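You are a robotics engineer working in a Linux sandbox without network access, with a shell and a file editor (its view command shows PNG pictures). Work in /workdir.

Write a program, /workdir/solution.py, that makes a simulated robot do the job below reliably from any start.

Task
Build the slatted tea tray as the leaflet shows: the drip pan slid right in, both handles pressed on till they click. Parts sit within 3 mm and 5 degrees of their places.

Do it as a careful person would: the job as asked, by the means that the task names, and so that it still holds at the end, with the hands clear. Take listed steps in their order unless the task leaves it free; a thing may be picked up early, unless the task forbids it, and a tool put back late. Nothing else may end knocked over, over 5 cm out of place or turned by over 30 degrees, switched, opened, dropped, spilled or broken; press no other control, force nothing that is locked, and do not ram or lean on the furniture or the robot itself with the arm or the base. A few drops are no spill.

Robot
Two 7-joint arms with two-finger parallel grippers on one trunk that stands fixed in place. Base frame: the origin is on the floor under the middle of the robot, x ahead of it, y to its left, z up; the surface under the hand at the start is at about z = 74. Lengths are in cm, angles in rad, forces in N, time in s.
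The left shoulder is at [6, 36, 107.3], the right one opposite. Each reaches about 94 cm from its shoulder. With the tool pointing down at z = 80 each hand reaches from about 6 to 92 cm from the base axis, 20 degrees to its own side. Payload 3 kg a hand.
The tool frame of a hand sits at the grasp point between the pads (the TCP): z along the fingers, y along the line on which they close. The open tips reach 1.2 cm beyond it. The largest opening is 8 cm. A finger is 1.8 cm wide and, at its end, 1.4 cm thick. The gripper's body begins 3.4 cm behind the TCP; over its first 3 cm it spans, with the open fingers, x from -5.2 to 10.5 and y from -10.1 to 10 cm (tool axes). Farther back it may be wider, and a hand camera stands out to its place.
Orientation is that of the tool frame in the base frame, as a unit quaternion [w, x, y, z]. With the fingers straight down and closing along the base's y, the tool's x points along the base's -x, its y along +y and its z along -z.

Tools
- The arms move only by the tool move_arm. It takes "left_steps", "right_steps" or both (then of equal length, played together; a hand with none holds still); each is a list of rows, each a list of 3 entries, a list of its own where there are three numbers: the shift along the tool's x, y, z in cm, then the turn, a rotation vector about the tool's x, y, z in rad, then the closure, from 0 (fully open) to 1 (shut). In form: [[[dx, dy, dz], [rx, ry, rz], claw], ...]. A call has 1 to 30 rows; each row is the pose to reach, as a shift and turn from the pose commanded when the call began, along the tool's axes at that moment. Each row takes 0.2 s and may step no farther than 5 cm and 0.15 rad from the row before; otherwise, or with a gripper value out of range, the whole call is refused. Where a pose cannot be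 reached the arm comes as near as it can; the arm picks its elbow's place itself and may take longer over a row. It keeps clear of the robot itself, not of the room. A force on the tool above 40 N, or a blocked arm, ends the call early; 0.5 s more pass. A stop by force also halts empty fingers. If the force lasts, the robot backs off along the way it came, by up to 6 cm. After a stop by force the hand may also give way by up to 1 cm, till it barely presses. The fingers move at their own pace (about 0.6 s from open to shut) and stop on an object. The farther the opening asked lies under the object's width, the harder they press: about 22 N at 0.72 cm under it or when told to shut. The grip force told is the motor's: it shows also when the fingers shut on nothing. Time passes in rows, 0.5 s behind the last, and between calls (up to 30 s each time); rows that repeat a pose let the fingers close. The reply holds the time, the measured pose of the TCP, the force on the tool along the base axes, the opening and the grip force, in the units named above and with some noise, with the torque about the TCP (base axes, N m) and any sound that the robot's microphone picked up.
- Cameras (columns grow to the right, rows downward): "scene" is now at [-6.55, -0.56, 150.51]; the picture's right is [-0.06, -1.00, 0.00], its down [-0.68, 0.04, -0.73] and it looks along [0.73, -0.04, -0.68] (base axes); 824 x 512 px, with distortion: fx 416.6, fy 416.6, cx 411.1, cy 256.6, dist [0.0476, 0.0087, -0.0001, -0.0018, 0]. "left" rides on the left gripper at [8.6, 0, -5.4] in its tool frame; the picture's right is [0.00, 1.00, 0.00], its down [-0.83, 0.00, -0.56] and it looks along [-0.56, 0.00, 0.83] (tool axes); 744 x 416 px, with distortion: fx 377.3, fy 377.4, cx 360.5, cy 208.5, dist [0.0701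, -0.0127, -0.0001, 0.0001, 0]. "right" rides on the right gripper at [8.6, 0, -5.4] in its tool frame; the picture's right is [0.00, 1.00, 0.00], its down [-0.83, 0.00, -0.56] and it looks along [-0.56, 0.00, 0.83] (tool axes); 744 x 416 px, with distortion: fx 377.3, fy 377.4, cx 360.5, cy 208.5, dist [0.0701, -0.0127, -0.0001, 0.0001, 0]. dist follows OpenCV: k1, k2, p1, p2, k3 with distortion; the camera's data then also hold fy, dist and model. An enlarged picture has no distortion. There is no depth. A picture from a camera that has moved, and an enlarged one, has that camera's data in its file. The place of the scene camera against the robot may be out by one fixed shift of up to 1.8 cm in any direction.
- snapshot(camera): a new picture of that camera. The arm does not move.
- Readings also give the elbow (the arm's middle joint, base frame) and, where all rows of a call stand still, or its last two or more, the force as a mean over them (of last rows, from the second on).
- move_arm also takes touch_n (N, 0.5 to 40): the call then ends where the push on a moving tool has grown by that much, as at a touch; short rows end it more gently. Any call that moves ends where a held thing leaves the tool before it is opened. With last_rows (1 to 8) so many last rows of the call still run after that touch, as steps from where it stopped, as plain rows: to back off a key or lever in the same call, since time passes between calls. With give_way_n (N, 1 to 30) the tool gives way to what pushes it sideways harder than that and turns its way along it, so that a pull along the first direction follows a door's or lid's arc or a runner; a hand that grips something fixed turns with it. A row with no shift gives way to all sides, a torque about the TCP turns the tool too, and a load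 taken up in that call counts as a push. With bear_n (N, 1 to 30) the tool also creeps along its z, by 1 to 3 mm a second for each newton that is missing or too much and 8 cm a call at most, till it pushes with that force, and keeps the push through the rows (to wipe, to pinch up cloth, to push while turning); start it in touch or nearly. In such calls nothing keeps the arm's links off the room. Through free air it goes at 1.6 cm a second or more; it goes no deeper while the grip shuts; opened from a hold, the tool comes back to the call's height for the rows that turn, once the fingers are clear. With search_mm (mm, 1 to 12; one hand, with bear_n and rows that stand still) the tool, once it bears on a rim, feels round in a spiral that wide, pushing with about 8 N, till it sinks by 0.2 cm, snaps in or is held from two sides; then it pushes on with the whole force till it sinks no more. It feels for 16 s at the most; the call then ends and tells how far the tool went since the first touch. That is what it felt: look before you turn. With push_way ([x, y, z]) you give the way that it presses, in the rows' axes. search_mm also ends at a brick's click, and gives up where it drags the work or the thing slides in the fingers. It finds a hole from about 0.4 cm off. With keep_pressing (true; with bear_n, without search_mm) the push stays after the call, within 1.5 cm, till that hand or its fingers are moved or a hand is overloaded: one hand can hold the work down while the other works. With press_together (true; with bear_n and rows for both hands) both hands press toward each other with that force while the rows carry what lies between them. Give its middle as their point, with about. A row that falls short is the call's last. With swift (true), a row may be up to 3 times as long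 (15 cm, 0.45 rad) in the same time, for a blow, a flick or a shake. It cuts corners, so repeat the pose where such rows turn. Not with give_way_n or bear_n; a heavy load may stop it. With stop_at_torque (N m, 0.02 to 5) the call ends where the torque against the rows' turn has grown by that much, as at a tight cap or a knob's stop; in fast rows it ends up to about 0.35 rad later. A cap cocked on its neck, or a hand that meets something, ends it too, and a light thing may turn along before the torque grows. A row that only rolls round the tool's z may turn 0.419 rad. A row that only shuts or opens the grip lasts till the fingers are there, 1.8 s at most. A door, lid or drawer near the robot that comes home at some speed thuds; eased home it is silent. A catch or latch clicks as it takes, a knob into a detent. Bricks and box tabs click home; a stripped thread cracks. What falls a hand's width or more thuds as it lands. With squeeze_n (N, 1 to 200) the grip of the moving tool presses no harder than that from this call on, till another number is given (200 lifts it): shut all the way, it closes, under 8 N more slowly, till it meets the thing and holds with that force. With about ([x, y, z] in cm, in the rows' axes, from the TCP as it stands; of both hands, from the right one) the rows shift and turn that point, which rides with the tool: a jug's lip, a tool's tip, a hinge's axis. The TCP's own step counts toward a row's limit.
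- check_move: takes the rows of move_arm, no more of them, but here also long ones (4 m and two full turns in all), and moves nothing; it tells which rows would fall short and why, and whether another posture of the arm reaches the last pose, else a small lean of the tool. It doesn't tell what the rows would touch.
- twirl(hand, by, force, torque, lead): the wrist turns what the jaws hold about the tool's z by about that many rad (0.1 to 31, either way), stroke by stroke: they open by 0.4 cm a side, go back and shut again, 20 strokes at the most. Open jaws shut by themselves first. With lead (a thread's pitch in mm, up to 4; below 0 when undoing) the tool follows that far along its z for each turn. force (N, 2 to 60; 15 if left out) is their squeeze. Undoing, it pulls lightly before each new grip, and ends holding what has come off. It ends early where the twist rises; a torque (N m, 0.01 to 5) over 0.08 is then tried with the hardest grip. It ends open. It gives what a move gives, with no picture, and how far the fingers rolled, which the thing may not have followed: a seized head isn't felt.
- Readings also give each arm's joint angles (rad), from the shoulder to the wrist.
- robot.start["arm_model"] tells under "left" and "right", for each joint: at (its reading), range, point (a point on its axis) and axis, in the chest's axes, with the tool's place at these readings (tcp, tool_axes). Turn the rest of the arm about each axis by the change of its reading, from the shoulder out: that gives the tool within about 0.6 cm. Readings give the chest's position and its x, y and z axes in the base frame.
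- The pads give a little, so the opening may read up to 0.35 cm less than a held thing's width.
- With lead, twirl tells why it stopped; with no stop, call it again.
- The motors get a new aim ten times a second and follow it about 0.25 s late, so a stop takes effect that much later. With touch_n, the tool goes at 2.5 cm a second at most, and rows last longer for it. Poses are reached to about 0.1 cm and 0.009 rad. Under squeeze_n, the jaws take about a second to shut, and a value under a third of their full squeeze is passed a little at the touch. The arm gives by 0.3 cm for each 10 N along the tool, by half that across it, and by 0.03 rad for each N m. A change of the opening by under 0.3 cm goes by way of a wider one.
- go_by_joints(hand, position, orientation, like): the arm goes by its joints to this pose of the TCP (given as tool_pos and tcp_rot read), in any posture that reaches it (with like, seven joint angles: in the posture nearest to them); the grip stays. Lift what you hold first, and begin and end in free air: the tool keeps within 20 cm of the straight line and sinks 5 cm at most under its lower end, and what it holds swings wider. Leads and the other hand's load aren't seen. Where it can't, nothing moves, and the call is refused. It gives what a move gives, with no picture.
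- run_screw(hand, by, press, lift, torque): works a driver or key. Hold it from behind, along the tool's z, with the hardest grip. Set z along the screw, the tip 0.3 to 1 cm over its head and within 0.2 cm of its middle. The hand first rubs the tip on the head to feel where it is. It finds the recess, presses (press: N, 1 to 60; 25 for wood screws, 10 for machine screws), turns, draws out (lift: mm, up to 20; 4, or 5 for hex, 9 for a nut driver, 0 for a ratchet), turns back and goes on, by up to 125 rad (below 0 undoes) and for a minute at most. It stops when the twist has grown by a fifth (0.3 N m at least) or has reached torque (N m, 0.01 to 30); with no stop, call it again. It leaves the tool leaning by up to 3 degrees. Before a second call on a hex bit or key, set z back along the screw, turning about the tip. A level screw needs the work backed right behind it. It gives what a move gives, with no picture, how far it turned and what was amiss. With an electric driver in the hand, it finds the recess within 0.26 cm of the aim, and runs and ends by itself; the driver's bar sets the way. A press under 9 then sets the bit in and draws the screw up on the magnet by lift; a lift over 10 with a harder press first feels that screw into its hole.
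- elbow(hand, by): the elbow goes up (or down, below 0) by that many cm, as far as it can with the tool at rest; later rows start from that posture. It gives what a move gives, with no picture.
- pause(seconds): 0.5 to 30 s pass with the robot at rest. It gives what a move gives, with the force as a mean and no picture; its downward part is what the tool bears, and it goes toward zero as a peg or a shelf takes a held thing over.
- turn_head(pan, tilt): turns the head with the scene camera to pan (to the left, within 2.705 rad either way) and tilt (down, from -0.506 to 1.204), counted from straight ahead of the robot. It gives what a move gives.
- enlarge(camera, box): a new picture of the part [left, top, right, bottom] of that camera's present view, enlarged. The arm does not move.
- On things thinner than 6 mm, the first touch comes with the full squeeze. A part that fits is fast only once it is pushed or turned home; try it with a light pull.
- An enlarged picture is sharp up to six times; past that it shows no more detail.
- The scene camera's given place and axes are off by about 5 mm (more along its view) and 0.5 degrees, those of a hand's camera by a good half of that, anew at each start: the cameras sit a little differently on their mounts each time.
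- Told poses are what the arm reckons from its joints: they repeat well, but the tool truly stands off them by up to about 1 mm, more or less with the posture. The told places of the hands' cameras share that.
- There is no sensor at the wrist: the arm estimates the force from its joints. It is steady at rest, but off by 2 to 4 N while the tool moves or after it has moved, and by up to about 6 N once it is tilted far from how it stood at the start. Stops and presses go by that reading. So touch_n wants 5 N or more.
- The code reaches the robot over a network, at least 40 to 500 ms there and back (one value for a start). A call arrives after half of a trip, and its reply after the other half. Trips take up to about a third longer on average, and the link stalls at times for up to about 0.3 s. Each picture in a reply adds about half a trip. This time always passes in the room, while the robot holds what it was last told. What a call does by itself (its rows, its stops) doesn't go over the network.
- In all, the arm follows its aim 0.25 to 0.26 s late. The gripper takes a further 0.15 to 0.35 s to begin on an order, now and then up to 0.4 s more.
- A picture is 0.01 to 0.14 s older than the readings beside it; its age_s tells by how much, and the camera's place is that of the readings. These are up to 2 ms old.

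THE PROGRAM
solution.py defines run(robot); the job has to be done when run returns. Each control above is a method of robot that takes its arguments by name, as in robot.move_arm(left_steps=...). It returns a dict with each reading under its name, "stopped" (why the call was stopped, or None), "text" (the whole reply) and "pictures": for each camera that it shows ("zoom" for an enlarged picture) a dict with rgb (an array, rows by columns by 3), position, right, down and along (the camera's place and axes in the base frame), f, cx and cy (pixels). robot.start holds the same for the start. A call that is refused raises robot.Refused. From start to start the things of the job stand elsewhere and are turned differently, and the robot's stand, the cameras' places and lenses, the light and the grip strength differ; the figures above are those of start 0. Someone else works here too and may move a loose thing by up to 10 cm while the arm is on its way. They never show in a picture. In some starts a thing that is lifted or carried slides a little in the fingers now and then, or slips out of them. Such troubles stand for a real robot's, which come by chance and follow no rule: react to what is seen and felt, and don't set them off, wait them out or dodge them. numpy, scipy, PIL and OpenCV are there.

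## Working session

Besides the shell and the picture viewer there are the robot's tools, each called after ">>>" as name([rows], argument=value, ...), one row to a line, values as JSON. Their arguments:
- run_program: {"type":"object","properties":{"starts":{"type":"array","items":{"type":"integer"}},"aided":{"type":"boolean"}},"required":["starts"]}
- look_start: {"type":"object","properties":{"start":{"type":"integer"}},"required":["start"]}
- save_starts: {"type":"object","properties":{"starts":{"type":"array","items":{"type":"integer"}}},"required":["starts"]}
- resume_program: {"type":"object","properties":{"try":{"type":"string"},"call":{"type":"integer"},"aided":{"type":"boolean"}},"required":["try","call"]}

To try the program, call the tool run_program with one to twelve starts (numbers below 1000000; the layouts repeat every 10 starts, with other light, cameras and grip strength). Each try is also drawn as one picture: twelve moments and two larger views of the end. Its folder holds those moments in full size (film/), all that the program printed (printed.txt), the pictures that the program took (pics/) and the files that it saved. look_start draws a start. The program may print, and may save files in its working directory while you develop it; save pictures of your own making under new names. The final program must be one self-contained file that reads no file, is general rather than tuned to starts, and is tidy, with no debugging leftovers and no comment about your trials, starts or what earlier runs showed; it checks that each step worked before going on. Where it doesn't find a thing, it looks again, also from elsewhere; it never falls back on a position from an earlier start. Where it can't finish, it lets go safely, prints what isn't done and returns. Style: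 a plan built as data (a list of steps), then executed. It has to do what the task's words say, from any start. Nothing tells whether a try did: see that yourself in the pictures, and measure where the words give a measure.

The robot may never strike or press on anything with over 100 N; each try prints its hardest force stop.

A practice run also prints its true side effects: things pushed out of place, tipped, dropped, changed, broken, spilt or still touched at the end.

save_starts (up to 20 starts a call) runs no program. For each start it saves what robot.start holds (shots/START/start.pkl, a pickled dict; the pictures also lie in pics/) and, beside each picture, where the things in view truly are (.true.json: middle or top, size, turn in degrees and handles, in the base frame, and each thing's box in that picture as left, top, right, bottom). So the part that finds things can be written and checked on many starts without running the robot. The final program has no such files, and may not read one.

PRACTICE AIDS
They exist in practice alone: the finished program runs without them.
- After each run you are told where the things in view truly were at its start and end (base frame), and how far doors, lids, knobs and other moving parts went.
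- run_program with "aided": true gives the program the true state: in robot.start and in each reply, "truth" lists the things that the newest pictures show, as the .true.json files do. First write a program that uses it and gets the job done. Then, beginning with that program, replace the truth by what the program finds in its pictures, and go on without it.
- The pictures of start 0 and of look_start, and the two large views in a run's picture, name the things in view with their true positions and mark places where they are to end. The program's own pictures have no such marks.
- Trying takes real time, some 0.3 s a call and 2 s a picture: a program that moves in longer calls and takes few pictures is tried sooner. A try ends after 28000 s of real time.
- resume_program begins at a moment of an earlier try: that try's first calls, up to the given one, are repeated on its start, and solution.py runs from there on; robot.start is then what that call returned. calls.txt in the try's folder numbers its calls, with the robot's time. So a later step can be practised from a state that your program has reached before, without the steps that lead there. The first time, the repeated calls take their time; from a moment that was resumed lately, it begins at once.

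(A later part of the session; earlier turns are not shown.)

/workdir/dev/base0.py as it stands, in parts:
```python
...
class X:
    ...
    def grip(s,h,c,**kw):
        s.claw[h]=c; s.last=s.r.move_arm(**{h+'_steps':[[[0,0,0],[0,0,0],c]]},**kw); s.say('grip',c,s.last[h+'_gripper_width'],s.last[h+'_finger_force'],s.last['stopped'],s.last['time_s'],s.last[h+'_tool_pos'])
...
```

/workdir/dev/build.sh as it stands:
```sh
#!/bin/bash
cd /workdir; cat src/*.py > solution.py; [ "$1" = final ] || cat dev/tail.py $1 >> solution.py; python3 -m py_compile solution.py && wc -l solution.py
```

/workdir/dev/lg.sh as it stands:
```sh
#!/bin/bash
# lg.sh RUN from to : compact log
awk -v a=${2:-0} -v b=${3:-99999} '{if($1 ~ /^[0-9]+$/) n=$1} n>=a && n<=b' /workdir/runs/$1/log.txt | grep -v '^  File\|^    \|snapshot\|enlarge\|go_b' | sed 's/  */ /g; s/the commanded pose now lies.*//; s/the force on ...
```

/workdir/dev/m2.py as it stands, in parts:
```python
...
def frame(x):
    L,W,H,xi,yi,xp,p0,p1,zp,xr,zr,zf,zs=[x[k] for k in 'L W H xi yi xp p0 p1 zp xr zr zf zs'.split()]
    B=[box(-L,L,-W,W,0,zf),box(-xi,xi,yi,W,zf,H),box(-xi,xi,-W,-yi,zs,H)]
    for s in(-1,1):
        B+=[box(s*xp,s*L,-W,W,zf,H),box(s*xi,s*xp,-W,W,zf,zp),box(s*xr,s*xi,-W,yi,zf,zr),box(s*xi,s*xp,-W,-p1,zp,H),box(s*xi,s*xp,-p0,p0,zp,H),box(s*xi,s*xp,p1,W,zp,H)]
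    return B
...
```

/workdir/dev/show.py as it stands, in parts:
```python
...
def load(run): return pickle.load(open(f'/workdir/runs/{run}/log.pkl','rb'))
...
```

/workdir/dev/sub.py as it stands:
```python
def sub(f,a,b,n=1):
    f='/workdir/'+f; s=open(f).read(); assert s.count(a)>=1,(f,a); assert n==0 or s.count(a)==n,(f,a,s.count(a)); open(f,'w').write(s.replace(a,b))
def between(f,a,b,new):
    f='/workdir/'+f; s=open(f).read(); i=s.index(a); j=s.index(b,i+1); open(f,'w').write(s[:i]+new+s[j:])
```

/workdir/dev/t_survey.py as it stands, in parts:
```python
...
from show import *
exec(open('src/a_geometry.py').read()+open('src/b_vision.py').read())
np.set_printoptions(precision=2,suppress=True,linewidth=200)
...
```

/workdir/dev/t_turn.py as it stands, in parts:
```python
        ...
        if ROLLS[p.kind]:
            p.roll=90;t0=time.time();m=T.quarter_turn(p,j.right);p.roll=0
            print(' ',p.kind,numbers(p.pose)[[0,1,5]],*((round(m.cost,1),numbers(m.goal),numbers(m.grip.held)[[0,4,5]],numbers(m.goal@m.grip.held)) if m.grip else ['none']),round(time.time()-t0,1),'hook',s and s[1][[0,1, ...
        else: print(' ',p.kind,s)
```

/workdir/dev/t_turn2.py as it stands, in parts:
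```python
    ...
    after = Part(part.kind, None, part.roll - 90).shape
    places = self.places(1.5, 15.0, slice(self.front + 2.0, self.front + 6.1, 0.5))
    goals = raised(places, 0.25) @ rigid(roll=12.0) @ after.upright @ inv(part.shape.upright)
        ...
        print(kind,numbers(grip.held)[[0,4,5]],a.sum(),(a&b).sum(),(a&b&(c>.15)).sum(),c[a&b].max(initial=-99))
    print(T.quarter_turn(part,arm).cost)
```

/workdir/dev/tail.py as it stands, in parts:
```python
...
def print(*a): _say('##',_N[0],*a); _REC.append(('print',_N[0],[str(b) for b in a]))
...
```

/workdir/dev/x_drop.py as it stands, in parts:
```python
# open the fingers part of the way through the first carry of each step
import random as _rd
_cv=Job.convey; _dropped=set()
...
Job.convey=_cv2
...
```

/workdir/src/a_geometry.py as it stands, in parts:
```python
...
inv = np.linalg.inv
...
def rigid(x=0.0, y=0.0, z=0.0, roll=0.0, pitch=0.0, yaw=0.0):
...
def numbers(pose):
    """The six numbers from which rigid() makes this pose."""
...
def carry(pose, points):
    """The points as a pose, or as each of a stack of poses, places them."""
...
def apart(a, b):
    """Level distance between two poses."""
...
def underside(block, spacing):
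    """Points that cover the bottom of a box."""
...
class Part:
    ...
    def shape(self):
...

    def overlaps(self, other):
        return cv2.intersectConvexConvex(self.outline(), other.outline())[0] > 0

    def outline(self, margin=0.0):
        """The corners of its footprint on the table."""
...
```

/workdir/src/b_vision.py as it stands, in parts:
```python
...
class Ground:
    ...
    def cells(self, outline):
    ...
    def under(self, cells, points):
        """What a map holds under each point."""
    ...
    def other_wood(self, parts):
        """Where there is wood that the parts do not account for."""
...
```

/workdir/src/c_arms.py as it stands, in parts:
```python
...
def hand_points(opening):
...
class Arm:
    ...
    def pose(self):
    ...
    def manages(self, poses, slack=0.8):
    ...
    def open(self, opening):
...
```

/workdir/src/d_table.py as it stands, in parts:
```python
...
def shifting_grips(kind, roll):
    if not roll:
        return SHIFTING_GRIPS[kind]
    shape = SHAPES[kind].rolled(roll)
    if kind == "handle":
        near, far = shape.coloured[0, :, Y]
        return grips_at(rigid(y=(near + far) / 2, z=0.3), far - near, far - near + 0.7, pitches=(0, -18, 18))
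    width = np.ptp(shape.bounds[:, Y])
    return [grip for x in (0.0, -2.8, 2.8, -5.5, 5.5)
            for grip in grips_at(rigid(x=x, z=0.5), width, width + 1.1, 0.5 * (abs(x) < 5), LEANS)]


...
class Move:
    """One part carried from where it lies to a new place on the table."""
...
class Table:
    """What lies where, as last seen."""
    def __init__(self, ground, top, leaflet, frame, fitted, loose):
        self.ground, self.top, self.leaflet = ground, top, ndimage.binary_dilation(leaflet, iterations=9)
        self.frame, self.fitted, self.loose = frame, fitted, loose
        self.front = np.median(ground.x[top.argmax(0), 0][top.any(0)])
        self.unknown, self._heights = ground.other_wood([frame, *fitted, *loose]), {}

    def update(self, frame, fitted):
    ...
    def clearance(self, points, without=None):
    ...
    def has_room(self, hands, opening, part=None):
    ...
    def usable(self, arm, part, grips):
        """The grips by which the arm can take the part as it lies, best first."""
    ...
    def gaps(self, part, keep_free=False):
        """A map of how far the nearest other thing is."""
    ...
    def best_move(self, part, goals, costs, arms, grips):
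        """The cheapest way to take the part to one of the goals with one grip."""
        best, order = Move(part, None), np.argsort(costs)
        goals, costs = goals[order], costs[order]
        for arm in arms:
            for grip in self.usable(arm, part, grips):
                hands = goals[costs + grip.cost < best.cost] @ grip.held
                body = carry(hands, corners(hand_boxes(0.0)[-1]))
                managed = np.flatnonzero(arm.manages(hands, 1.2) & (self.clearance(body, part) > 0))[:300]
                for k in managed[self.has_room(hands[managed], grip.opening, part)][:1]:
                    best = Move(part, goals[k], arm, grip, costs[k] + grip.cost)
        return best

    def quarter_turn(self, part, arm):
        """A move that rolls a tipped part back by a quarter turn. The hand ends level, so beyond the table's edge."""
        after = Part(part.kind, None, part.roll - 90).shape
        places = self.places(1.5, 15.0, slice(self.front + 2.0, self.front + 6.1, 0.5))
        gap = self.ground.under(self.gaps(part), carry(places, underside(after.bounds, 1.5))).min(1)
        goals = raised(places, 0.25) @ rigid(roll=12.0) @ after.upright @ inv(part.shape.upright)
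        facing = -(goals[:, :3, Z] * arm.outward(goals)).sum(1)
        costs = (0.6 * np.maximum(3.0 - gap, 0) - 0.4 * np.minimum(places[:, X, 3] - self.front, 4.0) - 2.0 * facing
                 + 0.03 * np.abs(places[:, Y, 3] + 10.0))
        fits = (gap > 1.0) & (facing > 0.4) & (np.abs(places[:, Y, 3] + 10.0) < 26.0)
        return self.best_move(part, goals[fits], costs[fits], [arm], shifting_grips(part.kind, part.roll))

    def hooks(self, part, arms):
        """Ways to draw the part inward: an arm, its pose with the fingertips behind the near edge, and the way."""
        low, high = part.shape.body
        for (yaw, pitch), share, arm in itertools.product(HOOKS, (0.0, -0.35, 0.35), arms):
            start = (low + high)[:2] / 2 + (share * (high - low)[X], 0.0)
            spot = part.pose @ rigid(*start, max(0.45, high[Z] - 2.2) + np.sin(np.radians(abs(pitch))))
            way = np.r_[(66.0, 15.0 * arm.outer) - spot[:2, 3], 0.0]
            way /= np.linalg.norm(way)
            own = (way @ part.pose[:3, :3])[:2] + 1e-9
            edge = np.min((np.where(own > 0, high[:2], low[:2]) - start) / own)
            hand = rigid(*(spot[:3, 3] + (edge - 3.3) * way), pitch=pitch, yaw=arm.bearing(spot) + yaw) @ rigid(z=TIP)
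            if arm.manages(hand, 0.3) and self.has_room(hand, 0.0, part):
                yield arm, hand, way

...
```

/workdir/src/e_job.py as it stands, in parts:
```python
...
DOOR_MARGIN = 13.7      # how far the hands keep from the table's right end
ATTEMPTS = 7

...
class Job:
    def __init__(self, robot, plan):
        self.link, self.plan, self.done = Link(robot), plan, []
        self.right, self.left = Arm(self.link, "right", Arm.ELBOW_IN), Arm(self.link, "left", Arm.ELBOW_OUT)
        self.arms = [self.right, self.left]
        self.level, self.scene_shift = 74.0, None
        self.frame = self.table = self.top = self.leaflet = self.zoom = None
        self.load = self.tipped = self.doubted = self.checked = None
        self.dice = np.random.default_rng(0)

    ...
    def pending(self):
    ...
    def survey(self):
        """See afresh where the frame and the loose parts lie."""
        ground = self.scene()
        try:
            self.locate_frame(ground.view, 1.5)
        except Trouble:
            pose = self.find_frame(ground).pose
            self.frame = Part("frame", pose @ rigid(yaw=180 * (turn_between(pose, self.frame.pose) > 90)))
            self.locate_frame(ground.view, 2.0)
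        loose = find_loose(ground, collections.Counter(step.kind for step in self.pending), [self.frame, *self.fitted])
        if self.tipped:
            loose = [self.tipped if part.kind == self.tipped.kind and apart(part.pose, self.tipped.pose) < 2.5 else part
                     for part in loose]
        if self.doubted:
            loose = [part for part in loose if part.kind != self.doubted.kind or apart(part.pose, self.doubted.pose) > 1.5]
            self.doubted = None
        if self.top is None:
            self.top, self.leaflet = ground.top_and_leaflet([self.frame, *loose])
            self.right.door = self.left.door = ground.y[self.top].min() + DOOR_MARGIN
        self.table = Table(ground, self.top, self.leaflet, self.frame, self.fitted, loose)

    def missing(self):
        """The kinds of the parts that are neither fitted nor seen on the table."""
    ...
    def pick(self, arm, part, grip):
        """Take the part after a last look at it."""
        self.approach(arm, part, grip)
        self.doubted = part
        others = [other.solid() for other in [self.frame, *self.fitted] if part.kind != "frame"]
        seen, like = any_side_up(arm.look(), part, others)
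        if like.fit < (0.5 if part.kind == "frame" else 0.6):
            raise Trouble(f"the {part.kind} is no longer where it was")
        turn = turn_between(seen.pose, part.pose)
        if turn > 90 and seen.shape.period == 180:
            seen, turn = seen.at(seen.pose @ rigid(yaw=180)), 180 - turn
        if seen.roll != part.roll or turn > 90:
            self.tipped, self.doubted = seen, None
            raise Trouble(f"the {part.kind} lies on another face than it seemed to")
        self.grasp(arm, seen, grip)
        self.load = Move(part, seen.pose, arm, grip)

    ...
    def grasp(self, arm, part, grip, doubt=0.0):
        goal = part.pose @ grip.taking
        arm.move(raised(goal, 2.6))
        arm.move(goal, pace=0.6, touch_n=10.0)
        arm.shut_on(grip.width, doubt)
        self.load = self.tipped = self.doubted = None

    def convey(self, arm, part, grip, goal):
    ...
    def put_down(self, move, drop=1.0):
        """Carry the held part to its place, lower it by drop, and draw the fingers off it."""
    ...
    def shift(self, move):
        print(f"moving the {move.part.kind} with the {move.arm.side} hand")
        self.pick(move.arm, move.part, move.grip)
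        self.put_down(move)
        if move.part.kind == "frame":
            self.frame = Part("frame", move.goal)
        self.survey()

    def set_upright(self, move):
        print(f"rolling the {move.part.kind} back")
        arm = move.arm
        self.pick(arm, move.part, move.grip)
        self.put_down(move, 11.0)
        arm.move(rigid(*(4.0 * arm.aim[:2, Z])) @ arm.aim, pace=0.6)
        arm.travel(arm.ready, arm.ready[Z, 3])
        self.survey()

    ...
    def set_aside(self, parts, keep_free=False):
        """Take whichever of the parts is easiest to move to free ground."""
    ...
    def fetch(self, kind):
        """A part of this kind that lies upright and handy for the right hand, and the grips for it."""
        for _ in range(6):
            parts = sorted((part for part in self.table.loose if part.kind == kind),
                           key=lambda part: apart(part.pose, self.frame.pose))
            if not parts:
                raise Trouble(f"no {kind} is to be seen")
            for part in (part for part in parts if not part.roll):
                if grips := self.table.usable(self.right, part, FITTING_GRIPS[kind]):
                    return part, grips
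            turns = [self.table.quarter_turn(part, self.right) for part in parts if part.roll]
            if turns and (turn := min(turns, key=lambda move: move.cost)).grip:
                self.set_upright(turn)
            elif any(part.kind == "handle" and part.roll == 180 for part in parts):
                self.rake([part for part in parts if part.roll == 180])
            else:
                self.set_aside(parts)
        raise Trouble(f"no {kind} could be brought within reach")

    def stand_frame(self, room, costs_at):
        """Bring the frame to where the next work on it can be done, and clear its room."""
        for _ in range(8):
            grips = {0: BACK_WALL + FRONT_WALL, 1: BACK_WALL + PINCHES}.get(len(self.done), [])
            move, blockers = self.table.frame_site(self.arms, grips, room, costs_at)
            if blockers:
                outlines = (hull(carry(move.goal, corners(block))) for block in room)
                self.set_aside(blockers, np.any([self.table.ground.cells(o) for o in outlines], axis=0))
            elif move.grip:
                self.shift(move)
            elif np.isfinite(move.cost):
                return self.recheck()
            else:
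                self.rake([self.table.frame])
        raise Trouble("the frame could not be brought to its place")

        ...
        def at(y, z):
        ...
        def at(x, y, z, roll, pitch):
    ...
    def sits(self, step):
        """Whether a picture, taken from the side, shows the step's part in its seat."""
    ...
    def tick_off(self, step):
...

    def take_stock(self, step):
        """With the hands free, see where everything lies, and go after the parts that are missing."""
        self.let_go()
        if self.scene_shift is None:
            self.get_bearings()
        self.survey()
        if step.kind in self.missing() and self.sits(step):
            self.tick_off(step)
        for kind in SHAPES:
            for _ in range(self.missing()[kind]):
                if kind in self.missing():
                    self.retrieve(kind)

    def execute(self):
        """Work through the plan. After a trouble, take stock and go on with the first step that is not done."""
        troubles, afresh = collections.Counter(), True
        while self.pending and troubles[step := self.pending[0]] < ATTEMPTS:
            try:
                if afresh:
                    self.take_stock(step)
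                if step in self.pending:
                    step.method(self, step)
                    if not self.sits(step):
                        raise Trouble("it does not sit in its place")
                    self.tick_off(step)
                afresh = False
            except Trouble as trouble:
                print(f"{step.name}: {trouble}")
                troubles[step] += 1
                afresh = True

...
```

```bash
cd /workdir && python3 - <<'E'
import sys; sys.path.insert(0,'dev')
from sub import *
D,J='src/d_table.py','src/e_job.py'
sub(D,'''    width = np.ptp(shape.bounds[:, Y])
    return [grip for x in (0.0, -2.8, 2.8, -5.5, 5.5)''','''    width, end = np.ptp(shape.bounds[:, Y]), shape.bounds[1, X] - 1.1
    return [grip for x in (0.0, -2.8, 2.8, -end, end)''')
sub(D,'''                managed = np.flatnonzero(arm.manages(hands, 1.2) & (self.clearance(body, part) > 0))[:300]
                for k in managed[self.has_room(hands[managed], grip.opening, part)][:1]:
                    best = Move(part, goals[k], arm, grip, costs[k] + grip.cost)
''','''                managed = np.flatnonzero(arm.manages(hands, 1.2) & (self.clearance(body, part) > 0))
                batches = (managed[first:first + 300] for first in range(0, len(managed), 300))
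                roomy = (k for batch in batches for k in batch[self.has_room(hands[batch], grip.opening, part)])
                for k in itertools.islice(roomy, 1):
                    best = Move(part, goals[k], arm, grip, costs[k] + grip.cost)
''')
between(D,'    def quarter_turn(','    def hooks(','''    def quarter_turn(self, part, arm):
        """A move that rolls a tipped part back by a quarter turn, and the part as it will then lie.

        The hand ends level, so beyond the table's front edge. Loose parts may have to make way there.
        """
        after = Part(part.kind, None, part.roll - 90)
        places = self.places(2.0, 10.0, slice(self.front + 2.5, self.front + 6.1, 0.5))
        points = carry(places, underside(after.shape.bounds, 1.5))
        gap = self.ground.under(self.gaps(part), points).min(1)
        rolling = rigid(z=0.25, roll=12.0) @ after.shape.upright @ inv(part.shape.upright)
        costs = (0.6 * np.maximum(3.0 - gap, 0) + 4.0 * (gap < 1.0) + 0.05 * np.abs(places[:, Y, 3] + 22.0)
                 + 1.5 * np.maximum(self.front + 4.5 - places[:, X, 3], 0.0))
        fits = (np.abs(places[:, Y, 3] + 20.0) < 22.0) & ~self.ground.under(
            self.ground.cells(self.frame.outline(1.5)), points).any(1)
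        move = self.best_move(part, places[fits] @ rolling, costs[fits], [arm], shifting_grips(part.kind, part.roll))
        return move, move.grip and after.at(move.goal @ inv(rolling))

''')
sub('src/a_geometry.py','''    def overlaps(self, other):
        return cv2.intersectConvexConvex(self.outline(), other.outline())[0] > 0
''','''    def overlaps(self, other, margin=0.0):
        return cv2.intersectConvexConvex(self.outline(margin), other.outline())[0] > 0

    def resembles(self, other, within):
        return self.kind == other.kind and apart(self.pose, other.pose) < within
''')
sub(J,'''        self.load = self.tipped = self.doubted = self.checked = None
''','''        self.load = self.doubted = self.checked = None
        self.tipped = []        # parts of which a hand's camera has shown the face that they lie on
''')
between(J,'        if self.tipped:\n','        if self.top is None:','''        loose = [next((known for known in self.tipped if known.resembles(part, 2.5)), part) for part in loose
                 if not (self.doubted and self.doubted.resembles(part, 1.5))]
        self.tipped, self.doubted = [part for part in loose if part in self.tipped], None
''')
sub(J,'''        if like.fit < (0.5 if part.kind == "frame" else 0.6):''','''        self.tipped = [known for known in self.tipped if known is not part]
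        if like.fit < (0.5 if part.kind == "frame" or seen.roll else 0.6):''')
sub(J,'''            self.tipped, self.doubted = seen, None
''','''            self.tipped, self.doubted = [seen, *self.tipped], None
''')
sub(J,'''        self.load = self.tipped = self.doubted = None
''','''        self.load = self.doubted = None
''')
sub(J,'''            self.frame = Part("frame", move.goal)
        self.survey()
''','''            self.frame = Part("frame", move.goal)
        elif move.part.roll:
            self.tipped.append(move.part.at(move.goal))
        self.survey()
''')
sub(J,'''    def set_upright(self, move):
        print(f"rolling the {move.part.kind} back")
        arm = move.arm
        self.pick(arm, move.part, move.grip)
        self.put_down(move, 11.0)
''','''    def set_upright(self, move, after):
        if blockers := [part for part in self.table.loose if part is not move.part and after.overlaps(part, 0.6)]:
            return self.set_aside(blockers, self.table.ground.cells(after.outline(1.5)))
        print(f"rolling the {move.part.kind} back")
        arm = move.arm
        self.pick(arm, move.part, move.grip)
        self.put_down(move, 11.0)
        self.tipped += [after] * (after.roll > 0)
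''')
sub(J,'''            if turns and (turn := min(turns, key=lambda move: move.cost)).grip:
                self.set_upright(turn)
''','''            if turns := [(move, after) for move, after in turns if move.grip]:
                self.set_upright(*min(turns, key=lambda turn: turn[0].cost))
''')
sub(J,'''        for _ in range(6):
            parts = sorted(''','''        for _ in range(8):
            parts = sorted(''')
sub(J,'ATTEMPTS = 7','ATTEMPTS = 9')
sub(J,'''    def take_stock(self, step):''','''    def take_stock(self):''')
sub(J,'''        if step.kind in self.missing() and self.sits(step):
            self.tick_off(step)
''','''        while self.pending and self.pending[0].kind in self.missing() and self.sits(self.pending[0]):
            self.tick_off(self.pending[0])
''')
sub(J,'self.take_stock(step)','self.take_stock()')
sub('dev/t_turn.py','m=T.quarter_turn(p,j.right);','m,af=T.quarter_turn(p,j.right);')
sub('dev/t_turn.py','numbers(m.goal),','numbers(af.pose)[[0,1,5]],[q.kind for q in T.loose if q is not p and af.overlaps(q,.6)],')
E
python3 dev/t_turn.py 3 8 0 2>&1 | cut -c1-200
```

```text
11 4.1
3 54.0 -66.0
  frame ('right', array([ 76.3, -14.3,  78.2,   0. ,   0. ,  16.3]), array([-1. , -0.1,  0. ]))
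  pan ('right', array([ 79.5, -34.4,  75.7,   0. ,   0. ,  86.6]), array([-0.6,  0.8,  0. ]))
  bearer [ 60.6 -24.2 116. ] 5.8 [ 58.5 -22.   30. ] [] [-8.6  0.   0. ] [ 50.6 -25.6  75.3 -78.    0.   30. ] 0.3 hook [ 59.3 -26.4   0. ]
  bearer [ 68.9 -24.   91. ] 5.8 [ 58.5 -22.   30. ] ['bearer'] [-8.6  0.   0. ] [ 50.6 -25.6  75.3 -78.    0.   30. ] 0.1 hook [ 68.9 -30.3   0. ]
  dark slat [84.3  1.1 -5. ] none 0.1 hook None
  pale slat [60.2  1.6 43. ] 8.6 [ 57. -22.  30.] ['bearer'] [ -5.8 -10.    0. ] [ 51.5 -24.2  75.2 -78.2  -2.1  39.8] 0.5 hook [59.3  4.   0. ]
  dark slat [ 82.4   9.2 157. ] none 0.0 hook [79.2 10.3  0. ]
  pale slat [64.4  9.9 -6. ] 8.2 [ 57.5 -22.   30. ] ['bearer'] [ -6. -18.   0.] [ 51.9 -24.3  75.2 -78.6  -3.7  47.6] 0.3 hook [64.2 12.5  0. ]
  dark slat [ 80.3  20.5 -63. ] none 0.0 hook [82.8 21.5  0. ]
  pale slat [ 63.4  17.7 -37. ] 8.2 [ 57.5 -22.   30. ] ['bearer'] [ -6. -18.   0.] [ 51.9 -24.3  75.2 -78.6  -3.7  47.6] 0.3 hook [64.  17.1  0. ]
  handle [64.8 -6.4 -3. ] none 0.0 hook [64.4 -3.8  0. ]
  handle [ 60.5 -12.4   7. ] none 0.1 hook [ 58.7 -11.5   0. ]
11 4.0
8 54.5 -66.0
  frame ('right', array([ 75.5, -14.7,  78.2,   0. ,   0. ,  16.2]), array([-1., -0.,  0.]))
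  pan ('right', array([ 72.1, -32.5,  75.9,   0. , -15. ,  -0.9]), array([-0.3,  0.9,  0. ]))
  bearer [ 58.1 -26.9 -85. ] 5.8 [ 59. -22.  30.] ['bearer', 'handle'] [-8.6  0.   0. ] [ 51.1 -25.6  75.3 -78.    0.   30. ] 0.3 hook [ 56.9 -28.8   0. ]
  bearer [ 62.9 -29.2 -90. ] 5.8 [ 59. -22. 150.] ['bearer'] [  8.6   0.  180. ] [ 51.1 -18.4  75.3  78.    0.  -30. ] 0.1 hook [ 62.8 -29.4   0. ]
  dark slat [82.4 -0.3  3. ] none 0.0 hook None
  pale slat [ 66.2   7.  175. ] 8.2 [ 58. -22. 150.] ['bearer', 'bearer'] [  6. -18. 180.] [ 52.4 -19.7  75.2  78.6  -3.7 -47.6] 0.3 hook [66.2  9.6  0. ]
  dark slat [ 86.8   8.  -22. ] none 0.0 hook [ 83.3   9.2 -15. ]
  pale slat [ 61.3  17.2 -44. ] 8.2 [ 58. -22.  30.] ['bearer', 'bearer'] [ -6. -18.   0.] [ 52.4 -24.3  75.2 -78.6  -3.7  47.6] 0.5 hook [61.  19.4  0. ]
  dark slat [ 77.3  18.2 133. ] none 0.1 hook [79.8 18.9  0. ]
  pale slat [69.8 19.8 92. ] 8.2 [ 58. -22.  30.] ['bearer', 'bearer'] [ -6. -18.   0.] [ 52.4 -24.3  75.2 -78.6  -3.7  47.6] 0.1 hook [72.6 15.2  0. ]
  handle [  64.2   -3.  -146. ] none 0.0 hook [63.8 -0.5  0. ]
  handle [ 66.1 -15.1 150. ] none 0.0 hook [ 66.5 -15.5   0. ]
11 3.8
0 53.75 -65.25
  frame ('right', array([ 76.8, -11.2,  78.2,   0. ,   0. ,  19.3]), array([-0.9, -0.3,  0. ]))
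  pan ('right', array([ 77.1, -37.5,  75.7,   0. ,   0. ,  -5.4]), array([-0.4,  0.9,  0. ]))
  bearer [ 61.2 -31.4 -93. ] 5.8 [ 58.2 -22.  150. ] [] [  8.6   0.  180. ] [ 50.4 -18.4  75.3  78.    0.  -30. ] 0.3 hook [ 61.1 -31.9   0. ]
  bearer [ 77.8 -28.1 168. ] 6.3 [ 58.8 -22.  140. ] ['bearer'] [  8.8 -10.  180. ] [ 51.5 -17.   75.3  78.2  -2.1 -49.8] 0.1 hook [ 85.6 -30.7 -15. ]
  dark slat [82.3  5.6  5. ] none 0.1 hook None
  pale slat [ 67.1   8.2 180. ] 8.2 [ 57.2 -22.  150. ] ['bearer'] [  6. -18. 180.] [ 51.7 -19.7  75.2  78.6  -3.7 -47.6] 0.4 hook [67.2 10.8  0. ]
  dark slat [  82.8   14.5 -173. ] none 0.1 hook [81.8 14.5  0. ]
  pale slat [ 69.9  21.9 -98. ] none 0.1 hook [70.7 23.2  0. ]
  dark slat [ 82.7  19.4 169. ] none 0.1 hook [80.1 21.2  0. ]
  pale slat [ 61.2  24.6 127. ] none 0.1 hook [61.3 24.3  0. ]
  handle [ 58.1  -1.9 107. ] none 0.1 hook [57.9 -1.5  0. ]
  handle [66.4 -7.7 42. ] none 0.0 hook [66.5 -5.4  0. ]
```

```bash
cd /workdir && python3 - <<'E'
import sys; sys.path.insert(0,'dev')
from sub import *
D,J='src/d_table.py','src/e_job.py'
sub(D,'''        self.unknown, self._heights = ground.other_wood([frame, *fitted, *loose]), {}
''','''        self.unknown = ground.other_wood([frame, *fitted, *loose]) & ndimage.binary_erosion(top, iterations=4)
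        self._heights = {}
''')
E
cat >> dev/t_turn2.py <<'E'
part=tr[-2];part.roll=90;T=Table(g,top,leaf,tr[0],[],tr[1:]);print(part.kind,len(T.usable(arm,part,shifting_grips('handle',90))),[T.clearance(carry(part.pose@gr.taking,hand_points(gr.opening)),part) for gr in shifting_grips('handle',90)])
part=Part('handle',rigid(64,-35,74,yaw=90),90);T=Table(g,top,leaf,tr[0],[],[part]);m,af=T.quarter_turn(part,arm);print(m.cost,m.grip and numbers(af.pose))
part=Part('handle',rigid(64,-35,74,yaw=90),180);T=Table(g,top,leaf,tr[0],[],[part]);m,af=T.quarter_turn(part,arm);print(m.cost,m.grip and numbers(af.pose))
E
sed -i 's/print(T.quarter_turn(part,arm).cost)/print(T.quarter_turn(part,arm)[0].cost)/; s/\[:30:2\]/[:0]/' dev/t_turn2.py; python3 dev/t_turn2.py; python3 dev/t_turn.py 3 2>&1 | cut -c1-200
```

```text
0.0
2.4
handle 1 [np.float64(0.29999999999999716), np.float64(-0.49169250782664164), np.float64(-2.1320283957920196), np.float64(-0.29999999999999716), np.float64(-3.7698184659792418), np.float64(0.0064338553438005874)]
inf None
inf None
11 4.0
3 54.0 -66.0
  frame ('right', array([ 76.3, -14.3,  78.2,   0. ,   0. ,  16.3]), array([-1. , -0.1,  0. ]))
  pan ('right', array([ 79.5, -34.4,  75.7,   0. ,   0. ,  86.6]), array([-0.6,  0.8,  0. ]))
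  bearer [ 60.6 -24.2 116. ] 0.5 [ 58.5 -32.  140. ] [] [  8.6   0.  180. ] [ 51.4 -27.1  75.3  78.   -0.  -40. ] 0.1 hook [ 59.3 -26.4   0. ]
  bearer [ 68.9 -24.   91. ] 1.4 [ 59. -40.  20.] [] [ -8.8 -10.    0. ] [ 50.4 -42.2  75.3 -78.2  -2.1  29.8] 0.1 hook [ 68.9 -30.3   0. ]
  dark slat [84.3  1.1 -5. ] none 0.1 hook None
  pale slat [60.2  1.6 43. ] 3.3 [ 57. -32. 140.] [] [  5.8 -10.  180. ] [ 52.  -28.9  75.2  78.2  -2.1 -49.8] 0.2 hook [59.3  4.   0. ]
  dark slat [ 82.4   9.2 157. ] none 0.1 hook [79.2 10.3  0. ]
  pale slat [64.4  9.9 -6. ] 3.4 [ 57.5 -40.   30. ] [] [ -6. -18.   0.] [ 51.9 -42.3  75.2 -78.6  -3.7  47.6] 0.2 hook [64.2 12.5  0. ]
  dark slat [ 80.3  20.5 -63. ] none 0.1 hook [82.8 21.5  0. ]
  pale slat [ 63.4  17.7 -37. ] 3.4 [ 57.5 -40.   30. ] [] [ -6. -18.   0.] [ 51.9 -42.3  75.2 -78.6  -3.7  47.6] 0.1 hook [64.  17.1  0. ]
  handle [64.8 -6.4 -3. ] none 0.1 hook [64.4 -3.8  0. ]
  handle [ 60.5 -12.4   7. ] none 0.1 hook [ 58.7 -11.5   0. ]
```

```bash
cd /workdir && python3 - <<'E'
import sys; sys.path.insert(0,'dev')
from sub import *
sub('src/d_table.py','slice(self.front + 2.5, self.front + 6.1, 0.5)','slice(self.front + 2.0, self.front + 6.1, 0.5)')
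E
python3 dev/t_turn2.py; dev/build.sh dev/x_drop.py; sed -n 180,186p runs/022_start3/calls.txt
```

```text
0.0
2.4
handle 1 [np.float64(0.29999999999999716), np.float64(-0.49169250782664164), np.float64(-2.1320283957920196), np.float64(-0.29999999999999716), np.float64(-3.7698184659792418), np.float64(0.0064338553438005874)]
4.25 [ 56. -32.  74.   0.   0.  80.]
inf None
1889 solution.py
180 378.7 s move_arm
181 380.1 s move_arm
182 381.6 s move_arm
183 385.5 s move_arm
184 387.9 s go_by_joints
185 388.0 s enlarge
186 393.1 s go_by_joints
```

>>> resume_program(try="022_start3", call=183)

```text
start 3: the program ran to its end; ended at 675 s after 136 calls; force stops 0; side effects: none; picture: runs/023_start3/film.png
truly, at the start (base frame, cm): tea tray frame middle [81.0, -14.0, 77.1], turned -81.0 degrees; drip pan middle [82.8, -40.6, 75.3], turned -93.0 degrees; notched bearer middle [60.6, -24.2, 74.9], turned 116.0 degrees; notched bearer middle [68.9, -24.0, 74.9], turned 91.0 degrees; dark slat middle [84.3, 1.1, 74.8], turned -95.0 degrees; pale slat middle [60.2, 1.6, 74.8], turned -47.0 degrees; dark slat middle [82.4, 9.2, 74.8], turned 67.0 degrees; pale slat middle [64.4, 9.9, 74.8], turned -96.0 degrees; dark slat middle [80.3, 20.5, 74.8], turned -153.0 degrees; pale slat middle [63.4, 17.7, 74.8], turned -127.0 degrees; tray handle middle [64.8, -6.4, 75.5], turned -93.0 degrees; tray handle middle [60.5, -12.4, 75.5], turned -83.0 degrees; needle case middle [58.0, 40.5, 72.9], turned -85.0 degrees; wax tin middle [66.0, 41.5, 73.0], turned -90.0 degrees
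truly, at the end (base frame, cm): tea tray frame middle [75.7, -25.2, 77.1], turned 110.0 degrees; drip pan middle [77.9, -24.5, 75.8], turned 110.0 degrees; notched bearer middle [60.1, -34.6, 74.6], turned 91.0 degrees; notched bearer middle [71.7, -26.6, 77.5], turned 110.0 degrees; dark slat middle [84.3, 1.1, 74.8], turned -95.0 degrees; pale slat middle [60.2, 1.6, 74.8], turned -47.0 degrees; dark slat middle [82.4, 9.2, 74.8], turned 67.0 degrees; pale slat middle [64.4, 9.9, 74.8], turned -96.0 degrees; dark slat middle [80.3, 20.5, 74.8], turned -153.0 degrees; pale slat middle [63.4, 17.7, 74.8], turned -127.0 degrees; tray handle middle [64.8, -6.4, 75.5], turned -93.0 degrees; tray handle middle [60.5, -12.4, 75.5], turned -83.0 degrees
truly, parts that move: kit box inner wall turns from 90 (shut) to 0 (open) degrees: -0 at the start, -0 to -0 on the way, -0 at the end
43 front bearer: the bearer lies on another face than it seemed to
48 rolling the bearer back
55 front bearer: the right hand did not get there (stopped in row 1 (right hand): the arm was blocked (forearm on something outside); the commanded pose is now the measured one)
66 front bearer: the bearer lies on another face than it seemed to
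71 rolling the bearer back
78 front bearer: the right hand did not get there (stopped in row 1 (right hand): the arm was blocked (forearm on something outside); the commanded pose is now the measured one)
89 front bearer: the bearer lies on another face than it seemed to
94 rolling the bearer back
101 front bearer: the right hand did not get there (stopped in row 1 (right hand): the arm was blocked (forearm on something outside); the commanded pose is now the measured one)
112 front bearer: the bearer lies on another face than it seemed to
117 rolling the bearer back
124 front bearer: the right hand did not get there (stopped in row 1 (right hand): the arm was blocked (forearm on something outside); the commanded pose is now the measured one)
134 front bearer: the bearer lies on another face than it seemed to
136 Not done: front bearer, dark slat in notch 1, dark slat in notch 3, dark slat in notch 5, pale slat in notch 2, pale slat in notch 4, pale slat in notch 6, left handle, right handle
```

```bash
cd /workdir && dev/lg.sh 023_start3 48 62 230 | grep -v "^ fit"; python3 - <<'E'
import pickle
R=pickle.load(open('/workdir/runs/023_start3/rec.pkl','rb'))
for r in R:
    if r[0]=='call' and 52<=r[1]<=57: print(r[1],r[4]['right_joint angles'],r[4]['right_elbow'])
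st=pickle.load(open('/workdir/shots/3/start.pkl','rb'))
for j in st['arm_model']['right']['joints'] if isinstance(st['arm_model']['right'],dict) and 'joints' in st['arm_model']['right'] else [st['arm_model']['right']]: print(j)
E
```

```text
 survey real 599 cpu 21 frame [ 75.63 -25.15 110. ] pale s[60,2,43] pale s[64,18,143] bearer90[59,-39,90] dark s[83,9,157] dark s[81,21,116] pale s[65,10,174] dark s[85,1,175] handle[65,-6,177] handle[60,-12,7]
## 48 rolling the bearer back
50 r move 14 [ 59.41 -47.06 83.32 0. -0.16 89.92] w 2.89 F [0.0, -0.1, 0.6] t 486.5 
 sides {90: 1.1, 'bearer': 0.6, 180: 0.78}
52 r move 2 [ 59.43 -47.12 78.46 -0. -0.16 90.49] w 2.89 F [-0.8, 0.3, 0.3] t 488.7 
53 r move 5 {'touch_n': 10.0} [ 59.44 -47.07 75.84 -0. -0.16 90.49] w 2.89 F [-1.9, -0.5, 0.5] t 490.3 
54 r move 1 [ 59.42 -47.07 75.85 0.08 -0.08 90.32] w 1.72 F [-2.3, 0.4, 0.8] t 491.6 
55 r move 25 [ 59.44 -46.52 75.87 0. 0.49 90.97] w 1.72 F [-1.5, 2.1, 1.3] t 494.1 stopped in row 1 (right hand): the arm was blocked (forearm on something outside); the commanded pose is now the measured one the right forearm lea
## 55 front bearer: the right hand did not get there (stopped in row 1 (right hand): the arm was blocked (forearm on something outside); the commanded pose is now the measured one)
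56 r move 4 [ 61.01 -45.7 76.79 -0.08 -0.08 89.84] w 1.72 F [-1.0, 0.4, 0.3] t 495.9 hardest press of base, trunk or arm so far: 36 N stops so far: 1
57 r move 4 {'touch_n': 10.0} [ 61.03 -45.63 75.86 -0.16 -0. 89.84] w 1.72 F [-0.3, -0.2, 1.1] t 498.1 hardest press of base, trunk or arm so far: 36 N stops so far: 1
58 r move 1 [ 61.02 -45.7 75.75 -0.16 -0. 89.84] w 2.81 F [-1.0, -0.2, 0.3] t 499.3 hardest press of base, trunk or arm so far: 36 N stops so far: 1
59 r move 1 [ 61.02 -45.71 75.75 -0.16 -0. 89.84] w 3.63 F [-0.8, -0.1, 0.1] t 500.3 hardest press of base, trunk or arm so far: 36 N stops so far: 1
60 r move 4 [ 60.96 -45.71 79.71 -0.16 -0. 89.84] w 3.63 F [-2.5, 0.1, 0.4] t 501.7 hardest press of base, trunk or arm so far: 36 N stops so far: 1
61 r move 15 [ 65.1 -25.1 96.03 -0.23 0.11 -0.34] w 3.63 F [-0.4, 0.4, -0.5] t 505.4 hardest press of base, trunk or arm so far: 36 N stops so far: 1
52 [0.147, 0.541, -0.316, 2.197, 0.377, 0.454, -2.047] [29.1, -35.2, 130.4]
53 [0.113, 0.604, -0.276, 2.178, 0.403, 0.408, -2.066] [30.59, -35.5, 128.8]
54 [0.113, 0.604, -0.276, 2.178, 0.403, 0.408, -2.066] [30.61, -35.39, 128.79]
55 [-0.541, 0.607, 0.3, 2.178, -0.456, 0.412, -1.457] [28.22, -46.49, 128.79]
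56 [-0.548, 0.613, 0.333, 2.14, -0.442, 0.452, -1.436] [28.41, -46.51, 128.72]
57 [-0.536, 0.635, 0.321, 2.129, -0.452, 0.438, -1.428] [28.92, -46.5, 128.1]
{'at': [0.12165, -0.03089, 0.10245, 2.11447, 0.00367, 1.05767, 0.22201], 'range': [[-2.86234, 2.86234], [-1.72788, 1.72788], [-2.86234, 2.86234], [0.10472, 3.03687], [-2.86234, 2.86234], [-0.57596, 3.12414], [-3.64774, 2.07694]], 'point': [[6.0, -36.0, 0.0], [6.0, -36.0, 0.0], [5.03, -36.12, 31.58], [13.07, -34.29, 31.84], [49.65, -25.99, 20.18], [49.65, -25.99, 20.18], [58.24, -24.05, 9.48]], 'axis': [[0.0, 0.0, 1.0], [-0.1213, 0.9926, 0.0], [-0.0306, -0.0037, 0.9995], [-0.2221, 0.975, -0.0032], [0.8499, 0.192, -0.4907], [-0.2204, 0.9754, 0.0], [0.0002, 0.0001, -1.0]], 'slides': [False, False, False, False, False, False, False], 'tcp': [58.24, -24.05, -0.52], 'tool_axes': [[-1.0, -0.0001, -0.0002], [-0.0001, 1.0, 0.0001], [0.0002, 0.0001, -1.0]]}
```

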